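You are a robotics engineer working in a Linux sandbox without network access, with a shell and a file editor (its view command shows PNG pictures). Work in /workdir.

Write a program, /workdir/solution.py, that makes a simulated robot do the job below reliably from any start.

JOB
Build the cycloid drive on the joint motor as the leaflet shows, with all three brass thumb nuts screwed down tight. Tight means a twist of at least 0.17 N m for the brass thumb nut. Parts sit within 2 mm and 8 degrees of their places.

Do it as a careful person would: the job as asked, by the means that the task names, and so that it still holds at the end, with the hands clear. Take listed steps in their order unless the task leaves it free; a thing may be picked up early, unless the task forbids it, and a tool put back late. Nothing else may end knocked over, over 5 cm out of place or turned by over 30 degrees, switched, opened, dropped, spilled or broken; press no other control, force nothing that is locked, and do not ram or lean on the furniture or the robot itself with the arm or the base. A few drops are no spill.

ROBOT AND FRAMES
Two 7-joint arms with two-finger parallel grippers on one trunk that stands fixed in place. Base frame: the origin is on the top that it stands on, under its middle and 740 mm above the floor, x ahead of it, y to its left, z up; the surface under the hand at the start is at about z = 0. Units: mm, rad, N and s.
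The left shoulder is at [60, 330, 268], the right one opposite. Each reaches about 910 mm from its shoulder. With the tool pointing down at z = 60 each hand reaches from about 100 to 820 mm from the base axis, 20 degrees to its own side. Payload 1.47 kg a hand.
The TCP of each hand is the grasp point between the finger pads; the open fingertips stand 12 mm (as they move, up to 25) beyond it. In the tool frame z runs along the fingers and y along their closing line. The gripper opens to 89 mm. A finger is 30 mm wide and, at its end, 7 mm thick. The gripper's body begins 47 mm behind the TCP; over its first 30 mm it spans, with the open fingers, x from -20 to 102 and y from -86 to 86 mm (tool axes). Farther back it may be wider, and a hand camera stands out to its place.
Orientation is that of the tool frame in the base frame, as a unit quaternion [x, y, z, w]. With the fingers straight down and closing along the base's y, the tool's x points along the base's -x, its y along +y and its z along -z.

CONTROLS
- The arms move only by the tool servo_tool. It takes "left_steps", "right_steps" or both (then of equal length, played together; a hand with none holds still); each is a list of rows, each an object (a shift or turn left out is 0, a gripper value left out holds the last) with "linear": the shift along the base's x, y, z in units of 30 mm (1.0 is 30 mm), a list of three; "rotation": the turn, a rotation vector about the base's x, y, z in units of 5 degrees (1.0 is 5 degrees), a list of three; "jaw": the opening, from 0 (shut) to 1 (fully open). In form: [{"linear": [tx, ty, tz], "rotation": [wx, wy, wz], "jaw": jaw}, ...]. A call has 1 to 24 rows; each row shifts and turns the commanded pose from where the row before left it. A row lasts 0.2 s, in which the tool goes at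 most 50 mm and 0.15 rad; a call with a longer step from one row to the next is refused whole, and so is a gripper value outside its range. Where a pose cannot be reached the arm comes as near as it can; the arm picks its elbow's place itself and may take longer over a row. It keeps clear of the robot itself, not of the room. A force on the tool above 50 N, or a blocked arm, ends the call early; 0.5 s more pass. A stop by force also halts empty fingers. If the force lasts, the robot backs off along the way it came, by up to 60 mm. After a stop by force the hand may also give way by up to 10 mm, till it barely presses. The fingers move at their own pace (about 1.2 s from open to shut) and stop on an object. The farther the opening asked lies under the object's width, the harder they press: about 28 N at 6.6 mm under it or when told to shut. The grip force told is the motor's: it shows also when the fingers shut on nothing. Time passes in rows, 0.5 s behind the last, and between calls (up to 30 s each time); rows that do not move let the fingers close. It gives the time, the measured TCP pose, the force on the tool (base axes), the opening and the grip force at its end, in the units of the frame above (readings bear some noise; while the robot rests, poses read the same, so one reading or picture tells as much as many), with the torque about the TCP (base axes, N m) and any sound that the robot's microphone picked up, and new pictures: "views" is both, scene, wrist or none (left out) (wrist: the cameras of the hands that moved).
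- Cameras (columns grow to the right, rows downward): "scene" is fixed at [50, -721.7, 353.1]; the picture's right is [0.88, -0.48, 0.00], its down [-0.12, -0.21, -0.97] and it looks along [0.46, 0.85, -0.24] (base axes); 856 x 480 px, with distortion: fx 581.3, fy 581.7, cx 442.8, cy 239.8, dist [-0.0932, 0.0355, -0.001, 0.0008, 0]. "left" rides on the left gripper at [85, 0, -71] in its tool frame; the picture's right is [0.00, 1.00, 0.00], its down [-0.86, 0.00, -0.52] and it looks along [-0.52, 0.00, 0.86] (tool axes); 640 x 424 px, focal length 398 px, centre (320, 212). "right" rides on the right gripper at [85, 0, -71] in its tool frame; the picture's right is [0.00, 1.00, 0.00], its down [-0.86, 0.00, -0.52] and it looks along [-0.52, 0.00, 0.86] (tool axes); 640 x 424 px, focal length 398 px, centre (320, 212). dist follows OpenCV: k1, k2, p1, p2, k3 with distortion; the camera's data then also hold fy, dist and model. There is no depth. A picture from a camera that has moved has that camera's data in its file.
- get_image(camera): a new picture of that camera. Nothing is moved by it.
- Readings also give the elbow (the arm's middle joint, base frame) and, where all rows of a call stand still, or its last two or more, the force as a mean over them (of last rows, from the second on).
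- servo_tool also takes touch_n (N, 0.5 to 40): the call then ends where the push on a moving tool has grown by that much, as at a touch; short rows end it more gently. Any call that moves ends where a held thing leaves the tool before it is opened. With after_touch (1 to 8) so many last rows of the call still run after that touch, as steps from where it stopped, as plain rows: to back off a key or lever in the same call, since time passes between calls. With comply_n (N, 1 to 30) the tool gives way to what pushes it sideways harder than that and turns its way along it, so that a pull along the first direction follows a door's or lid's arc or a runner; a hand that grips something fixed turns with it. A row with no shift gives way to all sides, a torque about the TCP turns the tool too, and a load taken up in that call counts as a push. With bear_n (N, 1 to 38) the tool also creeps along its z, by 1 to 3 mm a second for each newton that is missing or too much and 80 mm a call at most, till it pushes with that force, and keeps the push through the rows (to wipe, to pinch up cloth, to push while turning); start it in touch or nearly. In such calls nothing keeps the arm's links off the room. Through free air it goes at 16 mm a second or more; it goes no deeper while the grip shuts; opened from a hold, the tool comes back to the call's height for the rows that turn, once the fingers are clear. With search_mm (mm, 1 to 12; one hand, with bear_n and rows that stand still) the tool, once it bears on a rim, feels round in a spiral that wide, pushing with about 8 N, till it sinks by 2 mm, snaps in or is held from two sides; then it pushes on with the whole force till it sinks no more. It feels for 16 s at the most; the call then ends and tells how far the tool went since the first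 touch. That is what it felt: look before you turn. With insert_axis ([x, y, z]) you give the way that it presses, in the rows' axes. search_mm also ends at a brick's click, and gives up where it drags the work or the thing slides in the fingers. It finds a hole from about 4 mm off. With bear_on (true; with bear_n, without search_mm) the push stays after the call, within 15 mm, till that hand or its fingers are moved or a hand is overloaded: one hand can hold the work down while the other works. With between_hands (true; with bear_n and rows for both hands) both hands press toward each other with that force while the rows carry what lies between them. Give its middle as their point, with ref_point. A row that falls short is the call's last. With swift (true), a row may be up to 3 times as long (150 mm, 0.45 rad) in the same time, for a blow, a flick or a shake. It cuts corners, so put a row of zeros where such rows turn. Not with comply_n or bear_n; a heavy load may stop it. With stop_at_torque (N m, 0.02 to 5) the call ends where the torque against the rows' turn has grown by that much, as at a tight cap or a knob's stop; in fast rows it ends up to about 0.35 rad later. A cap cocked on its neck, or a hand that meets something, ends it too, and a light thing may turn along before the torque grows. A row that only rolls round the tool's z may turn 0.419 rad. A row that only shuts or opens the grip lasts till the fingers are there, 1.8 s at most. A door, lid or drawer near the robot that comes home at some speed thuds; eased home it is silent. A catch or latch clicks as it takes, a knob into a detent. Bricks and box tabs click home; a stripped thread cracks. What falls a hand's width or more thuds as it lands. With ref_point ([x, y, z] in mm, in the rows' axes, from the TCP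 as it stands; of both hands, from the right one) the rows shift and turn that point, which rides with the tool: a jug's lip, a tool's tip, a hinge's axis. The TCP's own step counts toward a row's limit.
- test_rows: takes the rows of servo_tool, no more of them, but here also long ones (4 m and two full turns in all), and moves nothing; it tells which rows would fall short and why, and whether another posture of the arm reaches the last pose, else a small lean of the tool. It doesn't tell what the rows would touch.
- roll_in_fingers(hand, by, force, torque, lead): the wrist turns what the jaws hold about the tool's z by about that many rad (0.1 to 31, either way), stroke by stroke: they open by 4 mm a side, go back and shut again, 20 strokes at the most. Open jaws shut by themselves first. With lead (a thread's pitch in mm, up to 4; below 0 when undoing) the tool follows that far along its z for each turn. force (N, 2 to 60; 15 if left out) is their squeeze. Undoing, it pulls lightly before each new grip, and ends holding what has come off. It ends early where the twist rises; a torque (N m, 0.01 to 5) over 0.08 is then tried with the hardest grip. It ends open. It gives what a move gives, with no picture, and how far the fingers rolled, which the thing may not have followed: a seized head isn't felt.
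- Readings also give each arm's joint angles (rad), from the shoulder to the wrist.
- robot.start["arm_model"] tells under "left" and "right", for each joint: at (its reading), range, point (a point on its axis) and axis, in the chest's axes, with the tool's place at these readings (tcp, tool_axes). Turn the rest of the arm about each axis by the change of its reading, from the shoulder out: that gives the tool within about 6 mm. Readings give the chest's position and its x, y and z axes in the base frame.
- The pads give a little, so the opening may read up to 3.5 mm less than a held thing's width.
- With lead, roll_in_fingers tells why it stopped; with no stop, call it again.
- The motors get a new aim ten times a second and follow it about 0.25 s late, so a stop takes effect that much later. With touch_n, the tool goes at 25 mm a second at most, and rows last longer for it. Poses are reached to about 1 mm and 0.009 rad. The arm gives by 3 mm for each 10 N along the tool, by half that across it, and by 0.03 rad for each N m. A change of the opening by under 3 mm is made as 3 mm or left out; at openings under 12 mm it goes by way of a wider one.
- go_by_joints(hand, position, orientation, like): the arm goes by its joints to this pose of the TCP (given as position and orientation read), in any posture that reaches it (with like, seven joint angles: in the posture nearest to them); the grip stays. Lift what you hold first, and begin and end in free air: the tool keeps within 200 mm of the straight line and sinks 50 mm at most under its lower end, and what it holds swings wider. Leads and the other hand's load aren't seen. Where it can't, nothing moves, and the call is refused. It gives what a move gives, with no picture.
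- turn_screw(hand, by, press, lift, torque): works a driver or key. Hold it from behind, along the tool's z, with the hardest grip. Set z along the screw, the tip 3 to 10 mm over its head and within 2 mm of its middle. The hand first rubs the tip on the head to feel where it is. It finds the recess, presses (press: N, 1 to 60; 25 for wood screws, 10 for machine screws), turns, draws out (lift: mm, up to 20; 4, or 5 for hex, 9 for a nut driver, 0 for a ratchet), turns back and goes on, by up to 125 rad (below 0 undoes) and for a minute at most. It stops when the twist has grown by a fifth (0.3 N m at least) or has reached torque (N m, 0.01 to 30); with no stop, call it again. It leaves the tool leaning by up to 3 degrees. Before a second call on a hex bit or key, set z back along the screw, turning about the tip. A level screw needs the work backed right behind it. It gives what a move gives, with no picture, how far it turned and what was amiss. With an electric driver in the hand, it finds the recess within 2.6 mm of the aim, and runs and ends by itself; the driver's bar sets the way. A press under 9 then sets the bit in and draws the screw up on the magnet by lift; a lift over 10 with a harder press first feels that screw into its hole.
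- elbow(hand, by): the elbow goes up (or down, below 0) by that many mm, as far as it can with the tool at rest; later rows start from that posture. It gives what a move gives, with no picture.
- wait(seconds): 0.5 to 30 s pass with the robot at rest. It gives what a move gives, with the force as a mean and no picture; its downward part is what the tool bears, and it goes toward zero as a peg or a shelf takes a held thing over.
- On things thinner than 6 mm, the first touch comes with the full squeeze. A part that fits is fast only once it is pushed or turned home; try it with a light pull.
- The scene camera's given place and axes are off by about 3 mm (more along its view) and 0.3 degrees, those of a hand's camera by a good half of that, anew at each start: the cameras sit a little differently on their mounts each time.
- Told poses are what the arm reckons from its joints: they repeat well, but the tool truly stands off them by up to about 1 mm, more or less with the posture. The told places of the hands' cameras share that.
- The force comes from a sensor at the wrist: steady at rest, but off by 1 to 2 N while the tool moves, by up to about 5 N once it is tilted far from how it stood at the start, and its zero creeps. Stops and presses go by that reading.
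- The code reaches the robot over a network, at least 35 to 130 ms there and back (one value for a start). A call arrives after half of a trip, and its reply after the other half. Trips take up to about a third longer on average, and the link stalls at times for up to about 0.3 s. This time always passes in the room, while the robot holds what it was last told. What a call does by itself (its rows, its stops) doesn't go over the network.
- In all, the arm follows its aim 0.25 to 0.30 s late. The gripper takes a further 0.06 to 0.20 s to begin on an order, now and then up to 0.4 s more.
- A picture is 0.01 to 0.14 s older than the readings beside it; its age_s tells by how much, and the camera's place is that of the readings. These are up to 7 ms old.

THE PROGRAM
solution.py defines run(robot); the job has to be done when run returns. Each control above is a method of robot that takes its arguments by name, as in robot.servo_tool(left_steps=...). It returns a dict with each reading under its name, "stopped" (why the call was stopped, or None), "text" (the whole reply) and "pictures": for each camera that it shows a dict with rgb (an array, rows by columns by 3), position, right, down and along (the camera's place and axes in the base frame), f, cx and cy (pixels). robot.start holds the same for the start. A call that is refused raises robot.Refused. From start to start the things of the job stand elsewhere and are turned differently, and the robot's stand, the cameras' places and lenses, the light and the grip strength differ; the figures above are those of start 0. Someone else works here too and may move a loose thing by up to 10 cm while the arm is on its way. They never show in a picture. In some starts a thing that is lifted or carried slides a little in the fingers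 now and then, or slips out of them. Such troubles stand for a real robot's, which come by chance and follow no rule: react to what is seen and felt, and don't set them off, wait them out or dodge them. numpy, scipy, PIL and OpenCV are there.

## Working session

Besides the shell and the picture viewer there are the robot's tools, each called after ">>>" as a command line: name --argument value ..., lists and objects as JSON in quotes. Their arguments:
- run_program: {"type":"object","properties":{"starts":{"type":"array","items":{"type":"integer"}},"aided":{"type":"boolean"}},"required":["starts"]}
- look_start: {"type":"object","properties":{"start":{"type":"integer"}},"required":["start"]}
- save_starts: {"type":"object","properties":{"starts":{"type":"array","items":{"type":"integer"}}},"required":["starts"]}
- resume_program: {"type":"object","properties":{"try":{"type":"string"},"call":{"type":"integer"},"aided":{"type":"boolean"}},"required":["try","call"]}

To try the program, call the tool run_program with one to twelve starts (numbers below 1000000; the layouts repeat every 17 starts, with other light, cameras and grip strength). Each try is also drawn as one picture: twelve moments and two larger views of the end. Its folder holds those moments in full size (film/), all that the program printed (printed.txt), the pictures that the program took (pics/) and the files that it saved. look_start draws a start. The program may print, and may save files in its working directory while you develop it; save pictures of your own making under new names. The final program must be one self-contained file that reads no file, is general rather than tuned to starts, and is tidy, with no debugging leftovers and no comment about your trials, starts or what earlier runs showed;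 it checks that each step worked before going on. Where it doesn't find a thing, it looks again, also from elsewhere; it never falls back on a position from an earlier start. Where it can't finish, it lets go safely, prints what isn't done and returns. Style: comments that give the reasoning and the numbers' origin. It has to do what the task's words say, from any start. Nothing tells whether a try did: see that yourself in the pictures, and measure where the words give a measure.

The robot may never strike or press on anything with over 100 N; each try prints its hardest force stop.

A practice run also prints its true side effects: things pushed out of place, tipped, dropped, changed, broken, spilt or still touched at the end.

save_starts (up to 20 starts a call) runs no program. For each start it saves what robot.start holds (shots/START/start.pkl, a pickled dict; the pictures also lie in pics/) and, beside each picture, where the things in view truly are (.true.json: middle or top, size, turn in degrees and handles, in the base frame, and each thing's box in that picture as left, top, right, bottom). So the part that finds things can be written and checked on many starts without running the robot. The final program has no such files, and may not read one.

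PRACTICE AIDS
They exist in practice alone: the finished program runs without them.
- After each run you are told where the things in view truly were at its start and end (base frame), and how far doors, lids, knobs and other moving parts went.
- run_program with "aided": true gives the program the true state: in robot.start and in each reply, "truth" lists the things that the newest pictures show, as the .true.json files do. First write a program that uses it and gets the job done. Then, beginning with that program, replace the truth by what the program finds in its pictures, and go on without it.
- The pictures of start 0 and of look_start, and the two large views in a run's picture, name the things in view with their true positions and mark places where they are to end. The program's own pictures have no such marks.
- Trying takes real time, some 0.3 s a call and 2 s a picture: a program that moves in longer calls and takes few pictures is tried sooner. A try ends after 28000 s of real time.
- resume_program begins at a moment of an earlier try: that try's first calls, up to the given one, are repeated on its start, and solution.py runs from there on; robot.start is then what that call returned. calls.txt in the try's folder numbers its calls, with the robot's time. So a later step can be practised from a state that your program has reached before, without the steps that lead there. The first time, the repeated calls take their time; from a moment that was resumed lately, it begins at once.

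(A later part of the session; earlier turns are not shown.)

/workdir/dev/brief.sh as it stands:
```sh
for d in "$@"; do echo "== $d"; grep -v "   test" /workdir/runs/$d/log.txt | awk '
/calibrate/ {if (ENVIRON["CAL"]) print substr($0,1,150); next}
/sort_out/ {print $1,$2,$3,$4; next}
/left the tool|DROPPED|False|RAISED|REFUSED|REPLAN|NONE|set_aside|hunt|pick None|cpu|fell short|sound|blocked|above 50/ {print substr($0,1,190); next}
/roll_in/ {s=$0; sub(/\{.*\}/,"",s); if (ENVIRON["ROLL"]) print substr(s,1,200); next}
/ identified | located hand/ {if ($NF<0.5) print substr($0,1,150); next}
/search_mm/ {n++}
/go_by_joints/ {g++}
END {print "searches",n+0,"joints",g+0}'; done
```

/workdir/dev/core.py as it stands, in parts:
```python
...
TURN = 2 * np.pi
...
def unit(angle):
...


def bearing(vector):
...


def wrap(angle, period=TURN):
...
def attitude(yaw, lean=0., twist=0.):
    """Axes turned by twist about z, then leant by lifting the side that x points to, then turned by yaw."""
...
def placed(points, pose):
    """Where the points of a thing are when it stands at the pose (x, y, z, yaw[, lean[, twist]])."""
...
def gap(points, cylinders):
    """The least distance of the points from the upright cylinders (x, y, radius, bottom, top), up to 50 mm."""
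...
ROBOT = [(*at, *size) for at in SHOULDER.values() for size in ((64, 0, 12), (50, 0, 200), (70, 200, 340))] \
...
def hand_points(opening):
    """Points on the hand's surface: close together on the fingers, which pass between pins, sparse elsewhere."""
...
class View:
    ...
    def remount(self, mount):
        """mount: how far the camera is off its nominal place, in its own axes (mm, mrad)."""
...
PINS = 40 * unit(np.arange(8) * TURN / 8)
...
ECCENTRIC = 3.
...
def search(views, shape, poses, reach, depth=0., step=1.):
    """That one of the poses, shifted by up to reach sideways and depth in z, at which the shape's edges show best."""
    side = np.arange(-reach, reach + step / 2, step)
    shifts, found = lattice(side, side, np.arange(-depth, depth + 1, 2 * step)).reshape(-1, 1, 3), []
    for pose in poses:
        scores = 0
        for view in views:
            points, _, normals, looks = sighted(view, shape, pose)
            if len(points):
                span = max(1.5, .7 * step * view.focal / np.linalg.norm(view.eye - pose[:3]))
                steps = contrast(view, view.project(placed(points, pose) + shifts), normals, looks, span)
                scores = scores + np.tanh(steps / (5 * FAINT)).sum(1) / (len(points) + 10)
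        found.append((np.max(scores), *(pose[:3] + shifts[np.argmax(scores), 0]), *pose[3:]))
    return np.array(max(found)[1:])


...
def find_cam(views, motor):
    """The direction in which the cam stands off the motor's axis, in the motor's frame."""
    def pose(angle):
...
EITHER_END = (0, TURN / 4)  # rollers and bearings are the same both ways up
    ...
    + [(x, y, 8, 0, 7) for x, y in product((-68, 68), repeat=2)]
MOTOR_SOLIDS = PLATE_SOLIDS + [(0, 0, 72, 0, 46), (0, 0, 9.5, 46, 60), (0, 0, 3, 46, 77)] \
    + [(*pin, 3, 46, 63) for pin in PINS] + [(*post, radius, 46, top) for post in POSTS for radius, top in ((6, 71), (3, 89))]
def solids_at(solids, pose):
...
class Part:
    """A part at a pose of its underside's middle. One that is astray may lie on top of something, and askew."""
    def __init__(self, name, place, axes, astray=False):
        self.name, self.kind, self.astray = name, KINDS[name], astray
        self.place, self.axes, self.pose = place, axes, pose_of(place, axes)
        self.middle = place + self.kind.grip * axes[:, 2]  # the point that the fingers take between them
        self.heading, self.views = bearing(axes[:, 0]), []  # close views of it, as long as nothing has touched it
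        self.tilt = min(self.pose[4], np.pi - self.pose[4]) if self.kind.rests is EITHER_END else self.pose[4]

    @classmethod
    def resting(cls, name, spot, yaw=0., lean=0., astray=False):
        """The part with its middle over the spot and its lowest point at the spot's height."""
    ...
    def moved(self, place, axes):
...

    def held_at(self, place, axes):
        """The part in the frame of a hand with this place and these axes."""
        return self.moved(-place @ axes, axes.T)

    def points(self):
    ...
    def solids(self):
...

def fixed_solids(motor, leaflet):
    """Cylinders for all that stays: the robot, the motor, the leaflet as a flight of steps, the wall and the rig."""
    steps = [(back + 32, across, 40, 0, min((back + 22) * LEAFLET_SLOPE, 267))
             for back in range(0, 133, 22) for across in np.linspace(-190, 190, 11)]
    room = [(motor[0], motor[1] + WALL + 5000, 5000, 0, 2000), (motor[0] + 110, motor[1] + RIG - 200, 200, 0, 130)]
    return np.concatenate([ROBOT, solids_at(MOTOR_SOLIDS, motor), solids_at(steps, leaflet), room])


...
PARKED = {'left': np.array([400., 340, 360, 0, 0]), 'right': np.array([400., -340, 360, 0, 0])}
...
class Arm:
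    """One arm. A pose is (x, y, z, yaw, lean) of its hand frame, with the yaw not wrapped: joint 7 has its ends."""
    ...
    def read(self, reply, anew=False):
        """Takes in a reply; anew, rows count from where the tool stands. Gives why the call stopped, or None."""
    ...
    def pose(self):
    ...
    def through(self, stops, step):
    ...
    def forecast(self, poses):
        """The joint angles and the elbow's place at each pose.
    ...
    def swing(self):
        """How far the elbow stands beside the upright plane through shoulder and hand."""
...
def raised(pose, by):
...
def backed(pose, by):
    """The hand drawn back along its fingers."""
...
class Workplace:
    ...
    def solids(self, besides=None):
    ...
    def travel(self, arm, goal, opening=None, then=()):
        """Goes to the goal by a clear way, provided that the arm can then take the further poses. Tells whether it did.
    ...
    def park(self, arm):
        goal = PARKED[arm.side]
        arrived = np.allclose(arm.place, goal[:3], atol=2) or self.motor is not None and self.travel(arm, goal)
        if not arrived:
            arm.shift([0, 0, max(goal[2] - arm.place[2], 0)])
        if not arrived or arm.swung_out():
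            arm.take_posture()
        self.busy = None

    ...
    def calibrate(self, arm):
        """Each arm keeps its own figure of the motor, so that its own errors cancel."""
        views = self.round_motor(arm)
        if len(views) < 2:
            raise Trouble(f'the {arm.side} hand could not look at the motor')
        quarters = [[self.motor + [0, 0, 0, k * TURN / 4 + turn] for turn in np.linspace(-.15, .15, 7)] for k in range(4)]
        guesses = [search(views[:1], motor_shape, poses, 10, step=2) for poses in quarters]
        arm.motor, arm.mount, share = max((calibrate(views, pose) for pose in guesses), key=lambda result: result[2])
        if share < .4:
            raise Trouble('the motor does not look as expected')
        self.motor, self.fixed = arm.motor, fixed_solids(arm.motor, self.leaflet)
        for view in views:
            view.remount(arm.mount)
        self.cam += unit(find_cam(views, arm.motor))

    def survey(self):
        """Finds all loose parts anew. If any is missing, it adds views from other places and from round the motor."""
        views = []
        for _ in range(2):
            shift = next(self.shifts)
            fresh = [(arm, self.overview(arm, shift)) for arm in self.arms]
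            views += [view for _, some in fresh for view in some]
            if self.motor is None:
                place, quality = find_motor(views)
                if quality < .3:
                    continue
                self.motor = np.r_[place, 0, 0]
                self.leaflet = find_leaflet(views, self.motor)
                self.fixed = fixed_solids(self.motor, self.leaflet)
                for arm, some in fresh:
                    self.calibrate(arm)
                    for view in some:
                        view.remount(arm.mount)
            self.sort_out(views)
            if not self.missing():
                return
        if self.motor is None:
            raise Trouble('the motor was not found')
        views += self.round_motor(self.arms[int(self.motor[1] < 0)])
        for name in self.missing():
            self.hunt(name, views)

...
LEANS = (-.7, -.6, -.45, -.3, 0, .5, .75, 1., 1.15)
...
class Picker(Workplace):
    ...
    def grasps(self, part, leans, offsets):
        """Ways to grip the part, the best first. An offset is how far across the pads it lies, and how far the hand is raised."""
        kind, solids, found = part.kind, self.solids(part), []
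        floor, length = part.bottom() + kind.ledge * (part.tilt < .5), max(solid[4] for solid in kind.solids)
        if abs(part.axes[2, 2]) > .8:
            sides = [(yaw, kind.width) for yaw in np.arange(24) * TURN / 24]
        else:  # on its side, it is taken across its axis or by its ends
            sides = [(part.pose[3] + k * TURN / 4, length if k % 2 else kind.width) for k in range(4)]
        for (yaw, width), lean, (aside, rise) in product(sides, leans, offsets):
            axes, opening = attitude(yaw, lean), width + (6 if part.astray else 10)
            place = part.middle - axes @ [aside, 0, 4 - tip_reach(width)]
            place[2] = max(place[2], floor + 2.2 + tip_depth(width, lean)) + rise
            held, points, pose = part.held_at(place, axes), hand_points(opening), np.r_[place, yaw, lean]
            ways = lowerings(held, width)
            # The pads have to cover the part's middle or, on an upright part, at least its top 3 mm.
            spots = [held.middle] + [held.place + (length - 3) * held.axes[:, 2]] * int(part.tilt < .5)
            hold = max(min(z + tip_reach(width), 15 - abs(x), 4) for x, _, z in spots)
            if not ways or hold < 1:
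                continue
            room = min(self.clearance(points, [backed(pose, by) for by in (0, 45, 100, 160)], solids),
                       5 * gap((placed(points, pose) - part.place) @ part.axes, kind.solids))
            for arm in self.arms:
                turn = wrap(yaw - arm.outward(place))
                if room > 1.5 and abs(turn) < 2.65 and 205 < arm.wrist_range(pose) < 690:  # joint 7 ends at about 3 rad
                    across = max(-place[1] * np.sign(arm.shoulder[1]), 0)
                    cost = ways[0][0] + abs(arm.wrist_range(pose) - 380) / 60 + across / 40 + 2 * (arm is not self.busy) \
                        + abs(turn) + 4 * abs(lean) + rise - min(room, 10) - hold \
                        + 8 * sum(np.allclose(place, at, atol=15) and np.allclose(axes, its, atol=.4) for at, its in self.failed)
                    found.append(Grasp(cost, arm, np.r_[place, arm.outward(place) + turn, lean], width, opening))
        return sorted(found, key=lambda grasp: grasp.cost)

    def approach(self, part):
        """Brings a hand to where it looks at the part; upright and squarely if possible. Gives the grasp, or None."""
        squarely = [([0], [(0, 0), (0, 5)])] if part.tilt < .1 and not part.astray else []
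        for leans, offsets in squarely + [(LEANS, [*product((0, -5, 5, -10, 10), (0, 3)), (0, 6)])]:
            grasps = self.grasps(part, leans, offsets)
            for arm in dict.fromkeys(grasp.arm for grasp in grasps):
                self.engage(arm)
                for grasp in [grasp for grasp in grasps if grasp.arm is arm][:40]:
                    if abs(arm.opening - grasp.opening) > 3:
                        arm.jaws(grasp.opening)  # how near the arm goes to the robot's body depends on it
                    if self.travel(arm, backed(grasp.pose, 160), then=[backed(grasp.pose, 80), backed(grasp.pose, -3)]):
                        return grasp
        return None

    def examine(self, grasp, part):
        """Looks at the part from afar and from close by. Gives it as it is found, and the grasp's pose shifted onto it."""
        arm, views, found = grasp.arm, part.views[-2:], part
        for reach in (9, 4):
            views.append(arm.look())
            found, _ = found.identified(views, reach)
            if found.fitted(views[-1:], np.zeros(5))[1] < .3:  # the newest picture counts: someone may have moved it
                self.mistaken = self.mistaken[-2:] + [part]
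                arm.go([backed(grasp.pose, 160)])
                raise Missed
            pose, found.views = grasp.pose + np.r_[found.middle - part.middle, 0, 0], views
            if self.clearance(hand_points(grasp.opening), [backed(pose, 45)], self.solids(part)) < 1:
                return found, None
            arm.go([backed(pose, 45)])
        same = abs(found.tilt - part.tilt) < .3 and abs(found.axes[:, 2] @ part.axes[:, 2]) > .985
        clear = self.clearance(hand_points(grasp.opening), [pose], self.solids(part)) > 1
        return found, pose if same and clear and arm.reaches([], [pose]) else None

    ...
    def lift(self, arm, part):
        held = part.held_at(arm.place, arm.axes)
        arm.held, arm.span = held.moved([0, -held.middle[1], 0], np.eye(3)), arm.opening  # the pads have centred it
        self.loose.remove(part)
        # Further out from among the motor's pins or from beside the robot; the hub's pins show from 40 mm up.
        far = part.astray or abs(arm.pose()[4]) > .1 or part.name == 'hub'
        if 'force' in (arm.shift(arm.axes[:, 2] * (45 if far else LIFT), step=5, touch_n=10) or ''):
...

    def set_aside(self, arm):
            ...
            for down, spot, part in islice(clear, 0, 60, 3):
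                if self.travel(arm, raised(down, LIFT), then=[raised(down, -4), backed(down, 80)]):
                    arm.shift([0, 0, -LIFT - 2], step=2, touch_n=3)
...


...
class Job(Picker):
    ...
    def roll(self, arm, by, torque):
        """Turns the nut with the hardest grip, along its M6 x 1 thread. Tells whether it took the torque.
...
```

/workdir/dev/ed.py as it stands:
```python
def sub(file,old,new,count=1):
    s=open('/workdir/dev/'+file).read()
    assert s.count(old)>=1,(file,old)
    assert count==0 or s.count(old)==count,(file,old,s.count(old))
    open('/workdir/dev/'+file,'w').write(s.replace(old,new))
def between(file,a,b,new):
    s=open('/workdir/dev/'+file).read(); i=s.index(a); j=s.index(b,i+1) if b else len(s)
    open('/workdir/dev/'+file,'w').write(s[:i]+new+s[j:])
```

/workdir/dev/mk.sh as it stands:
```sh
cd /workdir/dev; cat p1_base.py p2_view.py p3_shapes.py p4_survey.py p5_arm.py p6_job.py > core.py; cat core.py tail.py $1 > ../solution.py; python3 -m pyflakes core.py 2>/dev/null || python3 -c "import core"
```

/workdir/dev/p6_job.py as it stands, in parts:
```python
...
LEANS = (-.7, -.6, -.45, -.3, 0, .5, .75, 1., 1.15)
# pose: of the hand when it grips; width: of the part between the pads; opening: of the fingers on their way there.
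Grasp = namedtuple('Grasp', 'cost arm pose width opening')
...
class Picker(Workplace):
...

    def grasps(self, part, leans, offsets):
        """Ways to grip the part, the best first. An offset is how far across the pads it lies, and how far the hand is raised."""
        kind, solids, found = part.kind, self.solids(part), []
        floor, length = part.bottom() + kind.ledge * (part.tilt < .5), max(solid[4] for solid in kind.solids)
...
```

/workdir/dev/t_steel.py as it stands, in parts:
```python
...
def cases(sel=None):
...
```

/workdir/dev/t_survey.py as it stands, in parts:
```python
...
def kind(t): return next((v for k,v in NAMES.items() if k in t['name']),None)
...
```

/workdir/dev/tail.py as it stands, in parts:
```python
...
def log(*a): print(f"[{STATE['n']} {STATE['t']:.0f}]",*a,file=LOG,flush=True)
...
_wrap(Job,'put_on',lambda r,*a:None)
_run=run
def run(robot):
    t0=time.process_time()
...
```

```bash
cd /workdir/dev; python3 - <<'E'
from ed import *
sub('p6_job.py','''        goal = PARKED[arm.side]
        arrived = np.allclose(arm.place, goal[:3], atol=2) or self.motor is not None and self.travel(arm, goal)
''','''        """An elbow that has crept over toward the wall would swing into it on a level way, so it goes back by the joints."""
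        goal, level = PARKED[arm.side], self.motor is not None and arm.swing() < arm.usual_swing + 80
        arrived = np.allclose(arm.place, goal[:3], atol=2) or level and self.travel(arm, goal)
''')
sub('p6_job.py','then=[backed(grasp.pose, 80), backed(grasp.pose, -3)]','then=[backed(grasp.pose, by) for by in (80, -3, 80, 160)]')
sub('p6_job.py','then=[raised(down, -4), backed(down, 80)]','then=[raised(down, -4), backed(down, 80), raised(down, 200)]')
s=open('tail.py').read()
s=s.replace("_run=run\n",'''_behaves=Arm.behaves; _go=Arm.go
def behaves(a,poses,most): STATE['most']=most; return _behaves(a,poses,most)
def go(a,stops,opening=None,step=40.,**o):
    f=list(a.forecast(a.through(stops,step)+list(stops[-1:]))) if a.side=='left' and 'most' in STATE else None
    r=_go(a,stops,opening,step,**o)
    if f and not r and (abs(f[-1][1]-a.elbow).max()>35 or a.elbow[1]>STATE['most']): log('ELBOW',a.elbow,'forecast',f[-1][1].round(),'most',round(STATE['most']),a.pose(),a.joints)
    return r
Arm.behaves=behaves; Arm.go=go
_run=run
''')
open('tail.py','w').write(s)
s=open('brief.sh').read().replace('DROPPED|','DROPPED|ELBOW|'); open('brief.sh','w').write(s)
E
sh mk.sh; grep -n "usual_swing" core.py
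```

```text
673:        self.yaw, self.usual_swing = 0., None
793:        return self.usual_swing is None or abs(self.swing() - self.usual_swing) > 30
802:        self.usual_swing = self.swing()
911:        goal, level = PARKED[arm.side], self.motor is not None and arm.swing() < arm.usual_swing + 80
```

```bash
cd /workdir/dev; cat > t_deck.py <<'E'
import pickle,sys,time,numpy as np
from core import *
S=pickle.load(open('/workdir/shots/0/start.pkl','rb'))
class R: start=S
j=Job(R); j.motor=np.array([335.,30,0,0]); j.leaflet=np.array([560.,0,0,0]); j.fixed=fixed_solids(j.motor,j.leaflet)
rng=np.random.default_rng(1); res=[]; t0=time.time()
name=sys.argv[1] if len(sys.argv)>1 else 'roller'
while len(res)<int(sys.argv[2]):
    k=rng.integers(0,8) if name=='roller' else 8
    j.built=[Part('roller',placed(np.r_[p,46],j.motor),np.eye(3)) for p in PINS[:k]]
    r=np.sqrt(rng.uniform(10**2,60**2)); at=r*unit(rng.uniform(0,TURN)); lean=rng.choice([0,TURN/4],p=[.3,.7])
    p=Part.resting(name,np.r_[j.motor[:2]+at,46],rng.uniform(0,TURN),lean,True); j.loose=[p]
    pts=p.points(); pts=pts[pts[:,2]>47]
    sol=j.solids(p); sol=sol[(sol[:,4]>50)]
    if gap(pts,sol)<0 or np.hypot(*(sol[:,:2]-p.middle[:2]).T).min()<8: continue
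    g=j.grasps(p,LEANS,[*product((0,-5,5,-10,10),(0,3)),(0,6)]) if not hasattr(j,'choices') else next((g for g in j.choices(p) if g),[])
    res.append((r,lean,k,len(g)))
res=np.array(res)
for lo,hi in((10,30),(30,48),(48,60)):
  for lean in(0,1):
    m=(res[:,0]>=lo)&(res[:,0]<hi)&((res[:,1]>0)==lean); print(lo,hi,'lying' if lean else 'upright',m.sum(),(res[m,3]>0).sum())
print('all',(res[:,3]>0).mean(),time.time()-t0)
E
python3 t_deck.py roller 80
```

```text
10 30 upright 6 6
10 30 lying 17 2
30 48 upright 6 5
30 48 lying 8 7
48 60 upright 13 9
48 60 lying 30 22
all 0.6375 259.9174726009369
```

```bash
cd /workdir/dev; cat > t_deck2.py <<'E'
import pickle,sys,time,numpy as np
from core import *
rng=np.random.default_rng(1); cases=[]
M=np.array([s for s in MOTOR_SOLIDS if s[4]>50],float)
while len(cases)<400:
    k=rng.integers(0,8); sol=np.r_[M,[(*p,7,46,60) for p in PINS[:k]] or np.zeros((0,5))]
    r=np.sqrt(rng.uniform(10**2,66**2)); at=r*unit(rng.uniform(0,TURN)); lean=rng.choice([0,TURN/4],p=[.3,.7]); yaw=rng.uniform(0,TURN)
    p=Part.resting('roller',np.r_[at,46],yaw,lean,True); pts=p.points(); pts=pts[pts[:,2]>47]
    if gap(pts,sol)<0 or np.hypot(*(sol[:,:2]-at).T).min()<8: continue
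    cases.append((r,at,lean,yaw,sol))
def room(at,yaw,aside,opening,sol):
    d=(sol[:,:2]-at)@np.array([unit(yaw),unit(yaw+TURN/4)]).T; d[:,0]+=aside
    ex=np.maximum(abs(d[:,0])-15,0); ey=np.maximum(abs(abs(d[:,1])-opening/2-3.5)-3.5,0)
    return (np.hypot(ex,ey)-sol[:,2]).min()
def test(offs,skews,margin,extra,cam=9.5,n=24):
    ok=[]
    for r,at,lean,yaw,sol in cases:
        sol=sol.copy(); sol[0,2]=cam
        if cam<9: sol[0,0]=3
        sides=[(yaw+k*TURN/4+s,14*(np.cos(s)+abs(np.sin(s)))) for k in range(2) for s in skews] if lean else [(y,14) for y in np.arange(n//2)*TURN/n]
        ok.append(any(room(at,y,a,w+extra,sol)>margin for y,w in sides for a in offs))
    ok=np.array(ok); R=np.array([c[0] for c in cases]); L=np.array([c[2]>0 for c in cases])
    return ' '.join(f'{ok[(R>=lo)&(R<hi)&(L==l)].mean():.2f}' for lo,hi in((0,33),(33,48),(48,70)) for l in(0,1))+f' all {ok.mean():.2f}'
o1=(0,-5,5,-10,10); o2=np.arange(-13.5,14,2.25); sk=(0,-.3,.3,-.55,.55)
print('base',test(o1,(0,),1.5,6))
print('offs',test(o2,(0,),1.5,6))
print('skew',test(o1,sk,1.5,6))
print('both',test(o2,sk,1.5,6))
print('offs m.5',test(o2,(0,),.5,6))
print('offs m.5 e4',test(o2,(0,),.5,4))
print('both e4',test(o2,sk,1.5,4))
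print('both m.5 e4',test(o2,sk,.5,4))
print('both m.5 e3',test(o2,sk,.5,3))
print('both m.5 e4 cam',test(o2,sk,.5,4,6.5))
print('both m.5 e4 cam n48',test(o2,np.arange(-.6,.61,.15),.5,4,6.5,48))
def test2(margin,extras):
    ok=[]
    for r,at,lean,yaw,sol in cases:
        sides=[(yaw+k*TURN/4+s,14*(np.cos(s)+abs(np.sin(s)))) for k in range(2) for s in sk] if lean else [(y,14) for y in np.arange(12)*TURN/24]
        ok.append(any(room(at+sh*unit(y+TURN/4),y,a,w+e,sol)>margin for y,w in sides for a in o2 for e,sh in extras))
    ok=np.array(ok); R=np.array([c[0] for c in cases]); L=np.array([c[2]>0 for c in cases])
    return ' '.join(f'{ok[(R>=lo)&(R<hi)&(L==l)].mean():.2f}' for lo,hi in((0,33),(33,48),(48,70)) for l in(0,1))+f' all {ok.mean():.2f}'
print('wide',test2(1,[(4,0),(10,3),(10,-3),(16,6),(16,-6),(10,0)]))
E
python3 t_deck2.py
```

```text
base 0.75 0.20 0.74 0.62 0.88 0.78 all 0.69
offs 0.88 0.27 0.87 0.76 0.94 0.86 all 0.77
skew 0.75 0.52 0.74 0.94 0.88 0.92 all 0.82
both 0.88 0.70 0.87 0.97 0.94 0.97 all 0.91
offs m.5 0.92 0.36 0.91 0.82 0.94 0.92 all 0.82
offs m.5 e4 0.96 0.35 0.91 0.85 0.98 0.92 all 0.83
both e4 0.71 0.70 0.87 0.97 0.94 0.98 all 0.90
both m.5 e4 0.96 0.76 0.91 1.00 0.98 0.99 all 0.94
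both m.5 e3 0.92 0.82 0.91 1.00 0.98 0.99 all 0.95
both m.5 e4 cam 1.00 0.97 0.91 1.00 0.98 0.99 all 0.98
both m.5 e4 cam n48 1.00 0.98 0.96 1.00 0.98 1.00 all 0.99
wide 1.00 1.00 1.00 1.00 1.00 1.00 all 1.00
```

```bash
cd /workdir/dev; python3 - <<'E'
from ed import *
sub('p6_job.py','''        if abs(part.axes[2, 2]) > .8:
            sides = [(yaw, kind.width) for yaw in np.arange(24) * TURN / 24]
        else:  # on its side, it is taken across its axis or by its ends
            sides = [(part.pose[3] + k * TURN / 4, length if k % 2 else kind.width) for k in range(4)]
        for (yaw, width), lean, (aside, rise) in product(sides, leans, offsets):
            axes, opening = attitude(yaw, lean), width + (6 if part.astray else 10)
''','''        if not part.lying:
            sides = [(yaw, kind.width, kind.width) for yaw in np.arange(24) * TURN / 24]
        else:  # taken across its axis or by its ends; among the motor's pins also askew, as the pads turn it straight
            sizes, skews = np.array([kind.width, length]), (0, -.25, .25, -.5, .5) if part.astray and len(leans) == 1 else (0,)
            sides = [(part.pose[3] + k * TURN / 4 + skew, sizes[k % 2], np.roll(sizes, k) @ abs(unit(skew)))
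                     for k, skew in product(range(4), skews)]
        for (yaw, width, span), lean, (aside, rise) in product(sides, leans, offsets):
            axes, opening = attitude(yaw, lean), round(span) + (5 if part.astray else 10)
''')
sub('p6_job.py','held, points, pose = part.held_at(place, axes), hand_points(opening), np.r_[place, yaw, lean]','held, points, pose = part.gripped(place, axes), hand_points(opening), np.r_[place, yaw, lean]')
sub('p6_job.py','if room > 1.5 and','if room > 1.2 and')
sub('p6_job.py','''        squarely = [([0], [(0, 0), (0, 5)])] if part.tilt < .1 and not part.astray else []
        for leans, offsets in squarely + [(LEANS, [*product((0, -5, 5, -10, 10), (0, 3)), (0, 6)])]:
''','''        upright = [*product(np.linspace(-13.5, 13.5, 13), (0, 3))] if part.astray else [(0, 0), (0, 5)] * int(part.tilt < .1)
        for leans, offsets in ([0], upright), (LEANS, [*product((0, -5, 5, -10, 10), (0, 3)), (0, 6)]):
''')
sub('p6_job.py','[pose], self.solids(part)) > 1\n','[pose], self.solids(part)) > .8\n')
sub('p6_job.py','''        held = part.held_at(arm.place, arm.axes)
        arm.held, arm.span = held.moved([0, -held.middle[1], 0], np.eye(3)), arm.opening  # the pads have centred it
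''','''        arm.held, arm.span = part.gripped(arm.place, arm.axes), arm.opening
''')
sub('p3_shapes.py','''    def held_at(self, place, axes):
        """The part in the frame of a hand with this place and these axes."""
        return self.moved(-place @ axes, axes.T)
''','''    def gripped(self, place, axes):
        """The part in the frame of a hand with this place and these axes, once the pads have squared and centred it."""
        turn = attitude(wrap(bearing(axes[:, 1]) - self.pose[3], TURN / 4) * self.lying)
        return self.moved(-self.middle, np.eye(3)).moved((self.middle - place) @ axes * [1, 0, 1], axes.T @ turn)
''')
sub('p3_shapes.py','''if self.kind.rests is EITHER_END else self.pose[4]
''','''if self.kind.rests is EITHER_END else self.pose[4]
        self.lying = abs(axes[2, 2]) < .8
''')
sub('p3_shapes.py','(0, 0, 72, 0, 46), (0, 0, 9.5, 46, 60), (0, 0, 3, 46, 77)]','(0, 0, 72, 0, 46), (0, 0, 3, 46, 77)]')
sub('p4_survey.py','def fixed_solids(motor, leaflet):','def fixed_solids(motor, cam, leaflet):')
sub('p4_survey.py','''    return np.concatenate([ROBOT, solids_at(MOTOR_SOLIDS, motor), solids_at(steps, leaflet), room])''','''    whole = MOTOR_SOLIDS + [(*ECCENTRIC * unit(cam), 6.5, 46, 60)]
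    return np.concatenate([ROBOT, solids_at(whole, motor), solids_at(steps, leaflet), room])''')
sub('p6_job.py','''        self.motor, self.fixed = arm.motor, fixed_solids(arm.motor, self.leaflet)
        for view in views:
            view.remount(arm.mount)
        self.cam += unit(find_cam(views, arm.motor))
''','''        for view in views:
            view.remount(arm.mount)
        self.cam += unit(find_cam(views, arm.motor))
        self.motor, self.fixed = arm.motor, fixed_solids(arm.motor, bearing(self.cam), self.leaflet)
''')
sub('p6_job.py','self.fixed = fixed_solids(self.motor, self.leaflet)','self.fixed = fixed_solids(self.motor, 0, self.leaflet)')
s=open('t_deck.py').read()
s=s.replace('fixed_solids(j.motor,j.leaflet)','fixed_solids(j.motor,0,j.leaflet)')
i=s.index('    g=j.grasps'); k=s.index('    res.append')
s=s[:i]+"    g=j.grasps(p,[0],[*product(np.linspace(-13.5, 13.5, 13), (0, 3))]) or j.grasps(p,LEANS,[*product((0,-5,5,-10,10),(0,3)),(0,6)])\n"+s[k:]
open('t_deck.py','w').write(s)
E
sh mk.sh; grep -n held_at core.py; python3 t_deck.py roller 80
```

```text
10 30 upright 6 6
10 30 lying 18 18
30 48 upright 6 5
30 48 lying 8 8
48 60 upright 12 11
48 60 lying 30 28
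all 0.95 209.13612937927246
```

```bash
cd /workdir/dev; python3 - <<'E'
from ed import *
sub('p6_job.py','''    def grasps(self, part, leans, offsets):
        """Ways to grip the part, the best first. An offset is how far across the pads it lies, and how far the hand is raised."""
''','''    def grasps(self, part, leans, offsets, skews):
        """Ways to grip the part, the best first. An offset is how far across the pads it lies, and how far the hand is raised."""
''')
sub('p6_job.py','''        else:  # taken across its axis or by its ends; among the motor's pins also askew, as the pads turn it straight
            sizes, skews = np.array([kind.width, length]), (0, -.25, .25, -.5, .5) if part.astray and len(leans) == 1 else (0,)
''','''        else:  # taken across its axis or by its ends; if askew, the pads turn it straight
            sizes = np.array([kind.width, length])
''')
sub('p6_job.py','''        upright = [*product(np.linspace(-13.5, 13.5, 13), (0, 3))] if part.astray else [(0, 0), (0, 5)] * int(part.tilt < .1)
        for leans, offsets in ([0], upright), (LEANS, [*product((0, -5, 5, -10, 10), (0, 3)), (0, 6)]):
            grasps = self.grasps(part, leans, offsets)
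''','''        for choices in [AMONG_PINS, LEANING] if part.astray else [SQUARELY, LEANING] if part.tilt < .1 else [LEANING]:
            grasps = self.grasps(part, *choices)
''')
sub('p6_job.py','''# pose: of the hand when it grips;''','''# The leans, offsets and skews to choose a grip from.
SQUARELY = (0,), [(0, 0), (0, 5)], (0,)
AMONG_PINS = (0,), [*product(np.linspace(-13.5, 13.5, 13), (0, 3))], (0, -.25, .25, -.5, .5)
LEANING = LEANS, [*product((0, -5, 5, -10, 10), (0, 3)), (0, 6)], (0,)
# pose: of the hand when it grips;''')
E
sh mk.sh
```

```text
(no output)
```

>>> run_program --starts '[40,47,49,50]' --aided true

```text
start 40: the program ran to its end; ended at 1337 s after 600 calls; force stops 0; side effects: none; picture: runs/038_start40/film.png
truly, at the start (base frame, mm): bronze roller middle [286.0, 249.0, 7.0], turned 40.0 degrees; bronze roller middle [412.0, 161.0, 7.0], turned 3.0 degrees; bronze roller middle [439.0, 334.0, 7.0], turned 61.0 degrees; bronze roller middle [181.0, 122.0, 7.0], turned -127.0 degrees; bronze roller middle [214.0, -71.0, 7.0], turned 75.0 degrees; bronze roller middle [451.0, -24.0, 7.0], turned 50.0 degrees; bronze roller middle [357.0, 201.0, 7.0], turned -177.0 degrees; bronze roller middle [136.0, 199.0, 7.0], turned 85.0 degrees; small bearing middle [222.0, 50.0, 7.0], turned -180.0 degrees; large bearing middle [161.0, -21.0, 5.0], turned -76.0 degrees; lobed disc middle [238.0, -178.0, 9.0], turned -148.0 degrees; output hub middle [442.0, -303.0, 25.0], turned -87.0 degrees; three-armed cover middle [417.0, -183.0, 9.0], turned 15.0 degrees; brass thumb nut middle [570.0, 298.0, 7.0], turned -166.0 degrees; brass thumb nut middle [469.0, 226.0, 7.0], turned 23.0 degrees; brass thumb nut middle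 [462.0, 29.0, 7.0], turned 148.0 degrees
truly, at the end (base frame, mm): bronze roller middle [307.0, 2.0, 53.0], turned -20.0 degrees; bronze roller middle [363.0, 2.0, 53.0], turned 53.0 degrees; bronze roller middle [295.0, 30.0, 53.0], turned -115.0 degrees; bronze roller middle [375.0, 30.0, 53.0], turned 55.0 degrees; bronze roller middle [307.0, 58.0, 53.0], turned 146.0 degrees; bronze roller middle [335.0, -10.0, 53.0], turned 72.0 degrees; large bearing middle [335.0, 30.0, 74.0], turned -69.0 degrees; lobed disc middle [335.0, 28.0, 55.0], turned -141.0 degrees; output hub middle [335.0, 30.0, 73.0], turned -39.0 degrees; three-armed cover middle [327.0, 43.0, 80.0], turned 30.0 degrees; brass thumb nut middle [303.0, -25.0, 83.0], turned 41.0 degrees; brass thumb nut middle [304.0, 84.0, 83.0], turned -17.0 degrees; brass thumb nut middle [398.0, 30.0, 83.0], turned 125.0 degrees
The drive is built and its three nuts are tight.

start 47: the program ran to its end; ended at 1430 s after 789 calls; force stops 0; side effects: none; picture: runs/038_start47/film.png
truly, at the start (base frame, mm): bronze roller middle [229.0, 239.0, 7.0], turned 33.0 degrees; bronze roller middle [405.0, -196.0, 7.0], turned -73.0 degrees; bronze roller middle [397.0, 27.0, 7.0], turned -38.0 degrees; bronze roller middle [442.0, 121.0, 7.0], turned 74.0 degrees; bronze roller middle [226.0, -145.0, 7.0], turned 162.0 degrees; bronze roller middle [305.0, 168.0, 7.0], turned -155.0 degrees; bronze roller middle [345.0, 205.0, 7.0], turned 18.0 degrees; bronze roller middle [125.0, 135.0, 7.0], turned 129.0 degrees; small bearing middle [152.0, 3.0, 7.0], turned -133.0 degrees; large bearing middle [253.0, 50.0, 5.0], turned -134.0 degrees; lobed disc middle [487.0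, -63.0, 9.0], turned 62.0 degrees; output hub middle [495.0, -291.0, 25.0], turned -57.0 degrees; three-armed cover middle [286.0, -241.0, 9.0], turned -175.0 degrees; brass thumb nut middle [157.0, 58.0, 7.0], turned 35.0 degrees; brass thumb nut middle [299.0, 227.0, 7.0], turned 91.0 degrees; brass thumb nut middle [447.0, 304.0, 7.0], turned 85.0 degrees
truly, at the end (base frame, mm): bronze roller middle [364.0, -99.0, 53.0], turned -14.0 degrees; bronze roller middle [335.0, -30.0, 53.0], turned -42.0 degrees; bronze roller middle [375.0, -70.0, 53.0], turned -123.0 degrees; bronze roller middle [364.0, -42.0, 53.0], turned 162.0 degrees; bronze roller middle [295.0, -70.0, 53.0], turned -170.0 degrees; bronze roller middle [307.0, -99.0, 53.0], turned -35.0 degrees; bronze roller middle [335.0, -110.0, 53.0], turned 154.0 degrees; large bearing middle [335.0, -70.0, 74.0], turned -164.0 degrees; lobed disc middle [335.0, -74.0, 55.0], turned 65.0 degrees; output hub middle [335.0, -70.0, 73.0], turned 14.0 degrees; three-armed cover middle [327.0, -83.0, 80.0], turned 149.0 degrees; brass thumb nut middle [398.0, -70.0, 83.0], turned -24.0 degrees; brass thumb nut middle [303.0, -16.0, 83.0], turned 47.0 degrees; brass thumb nut middle [303.0, -125.0, 83.0], turned -30.0 degrees
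The drive is built and its three nuts are tight.

start 49: the program ran to its end; ended at 1464 s after 672 calls; force stops 0; side effects: none; picture: runs/038_start49/film.png
truly, at the start (base frame, mm): bronze roller middle [164.0, 229.0, 7.0], turned 7.0 degrees; bronze roller middle [440.0, 46.0, 7.0], turned 155.0 degrees; bronze roller middle [562.0, 344.0, 7.0], turned 116.0 degrees; bronze roller middle [437.0, 408.0, 7.0], turned -35.0 degrees; bronze roller middle [344.0, 260.0, 7.0], turned 118.0 degrees; bronze roller middle [441.0, 110.0, 7.0], turned -166.0 degrees; bronze roller middle [394.0, 248.0, 7.0], turned -65.0 degrees; bronze roller middle [277.0, 483.0, 7.0], turned -99.0 degrees; small bearing middle [478.0, -8.0, 7.0], turned 13.0 degrees; large bearing middle [377.0, -107.0, 5.0], turned -30.0 degrees; lobed disc middle [212.0, -53.0, 9.0], turned 162.0 degrees; output hub middle [284.0, -158.0, 25.0], turned -24.0 degrees; three-armed cover middle [455.0, -243.0, 9.0], turned 159.0 degrees; brass thumb nut middle [295.0, 276.0, 7.0], turned -165.0 degrees; brass thumb nut middle [384.0, 424.0, 7.0], turned -76.0 degrees; brass thumb nut middle [266.0, 424.0, 7.0], turned 41.0 degrees
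truly, at the end (base frame, mm): bronze roller middle [295.0, 80.0, 53.0], turned 10.0 degrees; bronze roller middle [335.0, 40.0, 53.0], turned -62.0 degrees; bronze roller middle [306.0, 108.0, 53.0], turned 66.0 degrees; bronze roller middle [375.0, 80.0, 53.0], turned -172.0 degrees; bronze roller middle [364.0, 52.0, 53.0], turned -174.0 degrees; large bearing middle [335.0, 80.0, 74.0], turned -8.0 degrees; lobed disc middle [336.0, 77.0, 55.0], turned 167.0 degrees; output hub middle [335.0, 80.0, 73.0], turned -38.0 degrees; three-armed cover middle [327.0, 66.0, 80.0], turned 150.0 degrees; brass thumb nut middle [398.0, 80.0, 83.0], turned 149.0 degrees; brass thumb nut middle [304.0, 134.0, 83.0], turned 104.0 degrees; brass thumb nut middle [304.0, 25.0, 83.0], turned -85.0 degrees; cycloid drive leaflet middle [636.0, 82.0, 133.0], turned -96.0 degrees
The drive is built and its three nuts are tight.

start 50: the program ran to its end; ended at 1350 s after 948 calls; force stops 0; side effects: none; picture: runs/038_start50/film.png
truly, at the start (base frame, mm): bronze roller middle [409.0, 46.0, 7.0], turned 67.0 degrees; bronze roller middle [246.0, 265.0, 7.0], turned 33.0 degrees; bronze roller middle [365.0, 129.0, 7.0], turned 121.0 degrees; bronze roller middle [400.0, 123.0, 7.0], turned -152.0 degrees; bronze roller middle [293.0, 108.0, 7.0], turned 3.0 degrees; bronze roller middle [373.0, 53.0, 7.0], turned 10.0 degrees; bronze roller middle [201.0, 16.0, 7.0], turned 90.0 degrees; bronze roller middle [520.0, 43.0, 7.0], turned -154.0 degrees; small bearing middle [206.0, -135.0, 7.0], turned -44.0 degrees; large bearing middle [179.0, -239.0, 5.0], turned 169.0 degrees; lobed disc middle [329.0, -267.0, 9.0], turned -43.0 degrees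; output hub middle [508.0, -76.0, 25.0], turned -37.0 degrees; three-armed cover middle [476.0, -285.0, 9.0], turned -98.0 degrees; brass thumb nut middle [148.0, -39.0, 7.0], turned -5.0 degrees; brass thumb nut middle [341.0, 211.0, 7.0], turned 142.0 degrees; brass thumb nut middle [421.0, 242.0, 7.0], turned 160.0 degrees
truly, at the end (base frame, mm): bronze roller middle [363.0, -42.0, 53.0], turned 60.0 degrees; bronze roller middle [363.0, -99.0, 53.0], turned 0.0 degrees; bronze roller middle [295.0, -70.0, 53.0], turned 106.0 degrees; bronze roller middle [307.0, -98.0, 53.0], turned 163.0 degrees; bronze roller middle [307.0, -42.0, 53.0], turned -13.0 degrees; bronze roller middle [375.0, -70.0, 53.0], turned -62.0 degrees; bronze roller middle [335.0, -30.0, 53.0], turned 100.0 degrees; bronze roller middle [335.0, -110.0, 53.0], turned -87.0 degrees; small bearing middle [335.0, -73.0, 53.0], turned -57.0 degrees; large bearing middle [179.0, -239.0, 5.0], turned 169.0 degrees; lobed disc middle [333.0, -72.0, 55.0], turned -38.0 degrees; output hub middle [405.0, 106.0, 21.0], turned -22.0 degrees; three-armed cover middle [476.0, -285.0, 9.0], turned -98.0 degrees; brass thumb nut middle [148.0, -39.0, 7.0], turned -5.0 degrees; brass thumb nut middle [341.0, 211.0, 7.0], turned 142.0 degrees; brass thumb nut middle [421.0, 242.0, 7.0], turned 160.0 degrees
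Not finished: the hub could not be put in its place. Still to be put on: {'hub': 1, 'large bearing': 1, 'cover': 1, 'nut': 3}
```

```bash
cd /workdir/dev; sh brief.sh 038_start40 038_start47 038_start49 038_start50 | cut -c1-200 | head -120
```

```text
== 038_start40
[67 93] sort_out 16/16
[212 299] ELBOW [-78.8 248.9 519. ] forecast [-84. 200. 494.] most 495 [285.83 249.37  73.1   -0.26  -0.  ] [-0.29 -0.68  0.81  2.99  0.69  0.79 -0.4 ]
[300 359] ELBOW [-172.8  303.   450.9] forecast [-216.  249.  344.] most 495 [146.38 182.29  73.61  -1.05  -0.3 ] [ 0.09 -0.98  1.11  2.93  0.79  1.32 -0.67]
[303 362] ELBOW [-172.9  303.1  450.8] forecast [-142.  325.  486.] most 495 [146.52 181.9   73.43  -1.05  -0.3 ] [ 0.09 -0.98  1.12  2.93  0.8   1.31 -0.67]
[312 377] set_aside roller [221.62 126.34   7.  ] tilt 0.00 yaw -0.35 hand [226.76  96.53 107.42  -1.4   -0.3 ]
[319 392] ELBOW [-134.   268.2  484.8] forecast [-182.  221.  402.] most 495 [222.66 126.46  73.1   -1.05  -0.  ] [-0.07 -0.82  1.14  2.89  0.95  0.95 -0.83]
[387 501] ELBOW [-67.  126.9 444. ] forecast [-85.  95. 379.] most 495 [335.17  27.36 112.79  -0.79  -0.  ] [-0.79 -0.94  1.48  2.34  1.03  1.21 -0.7 ]
[600 1336] cpu 62 grip 28.6 28.5 elbow y (471.1, 1, [402.1, 229.8, 326.2])
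searches 3 joints 12
== 038_start47
[66 95] sort_out 16/16
[410 403] ELBOW [ 47.9 288.1 562.9] forecast [-154.  160.  385.] most 395 [203.64 106.29  47.13  -1.    -0.3 ] [ 0.08 -0.13  0.95  2.7   0.14  0.83 -0.11]
[413 408] set_aside roller [200.48 111.22   7.  ] tilt 0.00 yaw 0.31 hand [216.41  86.4  107.56  -1.    -0.3 ]
[422 425] ELBOW [-140.   291.9  485. ] forecast [-203.  237.  373.] most 395 [199.98 111.52  73.1   -1.05  -0.  ] [ 0.05 -0.82  1.13  2.89  0.95  0.95 -0.72]
[541 504] set_aside roller [258.86 162.5    7.  ] tilt 0.00 yaw -0.18 hand [281.58 143.36 107.11  -0.7   -0.3 ]
[585 566] ELBOW [177.1 272.  534.9] forecast [-61.  83. 382.] most 395 [334.6  -73.18 113.31  -1.04  -0.  ] [ 0.15  0.32  0.86  2.12 -0.33  0.83  0.16]
[789 1430] cpu 87 grip 22.5 22.3 elbow y (400.0, 1, [444.8, 302.9, 280.9])
searches 1 joints 9
== 038_start49
[67 90] sort_out 16/16
[252 291] ELBOW [-135.9  286.1  488. ] forecast [-169.  220.  423.] most 545 [178.55 215.26  73.61  -0.79  -0.3 ] [-0.01 -0.83  0.94  2.97  0.65  1.19 -0.53]
[264 309] set_aside roller [200.48 111.22   7.  ] tilt 0.00 yaw -0.21 hand [216.75  85.88 107.12  -1.    -0.3 ]
[271 323] ELBOW [-139.8  291.1  484.9] forecast [-203.  236.  373.] most 545 [199.6  110.19  73.1   -1.05  -0.  ] [ 0.04 -0.81  1.13  2.89  0.95  0.95 -0.72]
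[578 947]    servo_tool left {} [340.1, 179.2, 104.9] [-0.2, 0.2, -0.3] 0.0 stopped in row 18 (left hand): the held thing left the tool; the commanded pose is now the []
[578 947] play RAISED Missed()
[607 983] sort_out 2/2
[611 991] ELBOW [-67.  102.  412.1] forecast [-55.  77. 376.] most 545 [348.   198.   188.6    1.05   0.  ] [-0.89 -1.15  1.04  2.54  0.91  1.5   0.68]
[672 1464] cpu 67 grip 28.8 28.0 elbow y (467.0, 637, [302.7, 135.3, 360.2])
searches 6 joints 16
== 038_start50
[66 87] sort_out 16/16
[77 117] identified roller [373.19  52.91   7.  ] tilt 0.00 yaw -0.00 share 0.47
[78 118] examine RAISED Missed()
[106 150] sort_out 16/16
[397 439] set_aside roller [308.39 253.16   7.  ] tilt 0.00 yaw -0.04 hand [336.28 244.54 106.64  -0.3   -0.3 ]
[494 556]    servo_tool right {'touch_n': 10} [509.5, -74.7, 102.5] [0.2, 0.1, -0.5] 0.0 stopped in row 10 (right hand): the held thing left the tool; the commanded pose is now th []
[494 556] play RAISED Missed()
[523 590] sort_out 5/6
[550 625] sort_out 5/6
[566 654] identified hub* [351.41 -69.31  77.74] tilt 0.03 yaw 0.87 share 0.33
[566 654] identified hub* [344.02 -88.99  82.64] tilt 0.03 yaw -0.01 share 0.34
[566 654] identified hub* [355.32 217.17  26.06] tilt 0.08 yaw 0.72 share 0.19
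[566 654] identified hub* [386.71 -39.07  42.39] tilt 0.05 yaw 0.65 share 0.22
[566 654] hunt hub* [465.27  36.46  16.43] tilt 2.05 yaw 0.92
[574 696] identified hub* [465.27  36.78  15.7 ] tilt 2.03 yaw 0.83 share 0.46
[584 713] set_aside hub [389.45  85.16  17.1 ] tilt 2.05 yaw 0.90 hand [381.31  74.9  118.73   0.9    0.  ]
[591 722] identified hub [393.57  89.66  36.04] tilt 0.00 yaw 0.85 share 0.32
[592 724] examine RAISED Missed()
[622 758] sort_out 5/6
[649 793] sort_out 5/6
[665 820] identified hub* [319.95 -62.35  82.28] tilt 0.02 yaw 0.53 share 0.34
[665 820] identified hub* [347.03 -83.16  76.81] tilt 0.02 yaw 0.34 share 0.31
[665 820] identified hub* [735.38 503.87  19.92] tilt 2.01 yaw 1.69 share 0.29
[665 820] identified hub* [379.74 -46.2   19.97] tilt 2.02 yaw -2.38 share 0.31
[665 820] hunt hub* [389.87  85.88  15.78] tilt 2.06 yaw 0.90
[677 871] identified hub* [388.73  86.67  14.47] tilt 2.04 yaw 0.81 share 0.41
[687 888] set_aside hub [398.39  98.5   17.1 ] tilt 2.05 yaw 0.90 hand [389.97  87.89 118.45   0.9    0.  ]
[691 901] ELBOW [ 92.  282.1 560.1] forecast [-117.   95.  309.] most 395 [341.88  26.89 173.64   0.9    0.5 ] [ 0.28  0.02  0.78  2.21 -0.52  1.18  2.23]
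[696 906] identified hub [394.58  99.69  17.15] tilt 2.05 yaw 0.84 share 0.44
[706 921] set_aside hub [398.39  98.5   17.1 ] tilt 2.05 yaw 0.90 hand [365.45  56.98 103.06   0.9    0.5 ]
[710 935] ELBOW [ 92.1 283.1 559.9] forecast [-110.   85.  267.] most 395 [341.77  26.98 173.64   0.9    0.5 ] [ 0.25  0.02  0.81  2.21 -0.52  1.17  2.22]
[715 940] identified hub [395.8  100.45  17.08] tilt 2.05 yaw 0.84 share 0.45
[725 955] set_aside hub [398.39  98.5   17.1 ] tilt 2.05 yaw 0.90 hand [365.16  56.62 103.2    0.9    0.5 ]
[729 968] ELBOW [-96.3 145.1 440.9] forecast [-110.   86.  268.] most 395 [341.74  27.01 173.64   0.9    0.5 ] [-0.65 -0.96  1.48  2.21  0.49  1.17  1.41]
[744 988] set_aside hub [398.39  98.5   17.1 ] tilt 2.05 yaw 0.90 hand [365.65  57.25 103.19   0.9    0.5 ]
[750 1003] ELBOW [ 94.1 281.8 559.9] forecast [-109.   85.  267.] most 395 [341.99  26.81 173.64   0.9    0.5 ] [ 0.26  0.03  0.8   2.2  -0.52  1.18  2.23]
[755 1007] identified hub [396.48 100.41  17.  ] tilt 2.05 yaw 0.83 share 0.41
[765 1022] set_aside hub [398.39  98.5   17.1 ] tilt 2.05 yaw 0.90 hand [365.39  56.91 102.98   0.9    0.5 ]
[769 1036] ELBOW [ 93.1 281.7 560. ] forecast [-109.   85.  266.] most 395 [341.84  26.93 173.64   0.9    0.5 ] [ 0.26  0.03  0.81  2.21 -0.52  1.18  2.24]
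[774 1040] identified hub [395.56 100.16  17.12] tilt 2.05 yaw 0.83 share 0.39
[775 1043] examine RAISED Missed()
[803 1076] sort_out 5/6
[830 1110] sort_out 5/6
[846 1136] identified hub* [332.77 -69.99  60.75] tilt 2.05 yaw 2.11 share 0.43
[846 1136] identified hub* [338.75 -59.92  73.96] tilt 0.04 yaw 0.75 share 0.36
[846 1136] identified hub* [393.59 -52.47  24.4 ] tilt 3.07 yaw 0.95 share 0.28
[846 1136] identified hub* [436.78 233.94  40.37] tilt 0.01 yaw 0.66 share 0.21
[846 1136] hunt hub* [399.13  99.19  15.73] tilt 2.05 yaw 0.90
[868 1204] set_aside hub [398.39  98.5   17.1 ] tilt 2.05 yaw 0.90 hand [389.81  87.69 117.76   0.9    0.  ]
[872 1218] ELBOW [ 92. 283. 560.] forecast [-118.   94.  303.] most 395 [341.41  27.27 173.64   0.9    0.5 ] [ 0.25  0.02  0.81  2.21 -0.52  1.18  2.23]
[877 1222] identified hub [397.2   99.42  17.09] tilt 2.05 yaw 0.84 share 0.39
[887 1238] set_aside hub [398.39  98.5   17.1 ] tilt 2.05 yaw 0.90 hand [365.79  57.42 102.61   0.9    0.5 ]
[891 1252] ELBOW [ 91.  282.9 559.9] forecast [-110.   86.  268.] most 395 [341.69  27.05 173.64   0.9    0.5 ] [ 0.25  0.02  0.81  2.21 -0.52  1.17  2.23]
[896 1257] identified hub [395.81 100.65  17.05] tilt 2.05 yaw 0.83 share 0.46
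[906 1272] set_aside hub [398.39  98.5   17.1 ] tilt 2.05 yaw 0.90 hand [366.06  57.76 103.55   0.9    0.5 ]
[910 1287] ELBOW [ 92.1 282.1 560. ] forecast [-110.   86.  267.] most 395 [341.57  27.15 173.64   0.9    0.5 ] [ 0.26  0.02  0.8   2.21 -0.52  1.18  2.23]
[915 1291] identified hub [396.47 100.87  17.02] tilt 2.05 yaw 0.81 share 0.41
[926 1308] set_aside hub [398.39  98.5   17.1 ] tilt 2.05 yaw 0.90 hand [365.87  57.52 102.66   0.9    0.5 ]
[930 1323] ELBOW [ 95.2 282.1 560. ] forecast [-110.   86.  267.] most 395 [341.73  27.01 173.64   0.9    0.5 ] [ 0.26  0.03  0.8   2.2  -0.53  1.18  2.23]
[935 1328] identified hub [396.18  99.84  17.2 ] tilt 2.05 yaw 0.83 share 0.38
[946 1344] set_aside hub [398.39  98.5   17.1 ] tilt 2.05 yaw 0.90 hand [365.47  57.01 103.07   0.9    0.5 ]
[948 1350] cpu 349 grip 28.5 29.0 elbow y (361.1, 1, [428.0, 175.9, 301.9])
searches 1 joints 23
```

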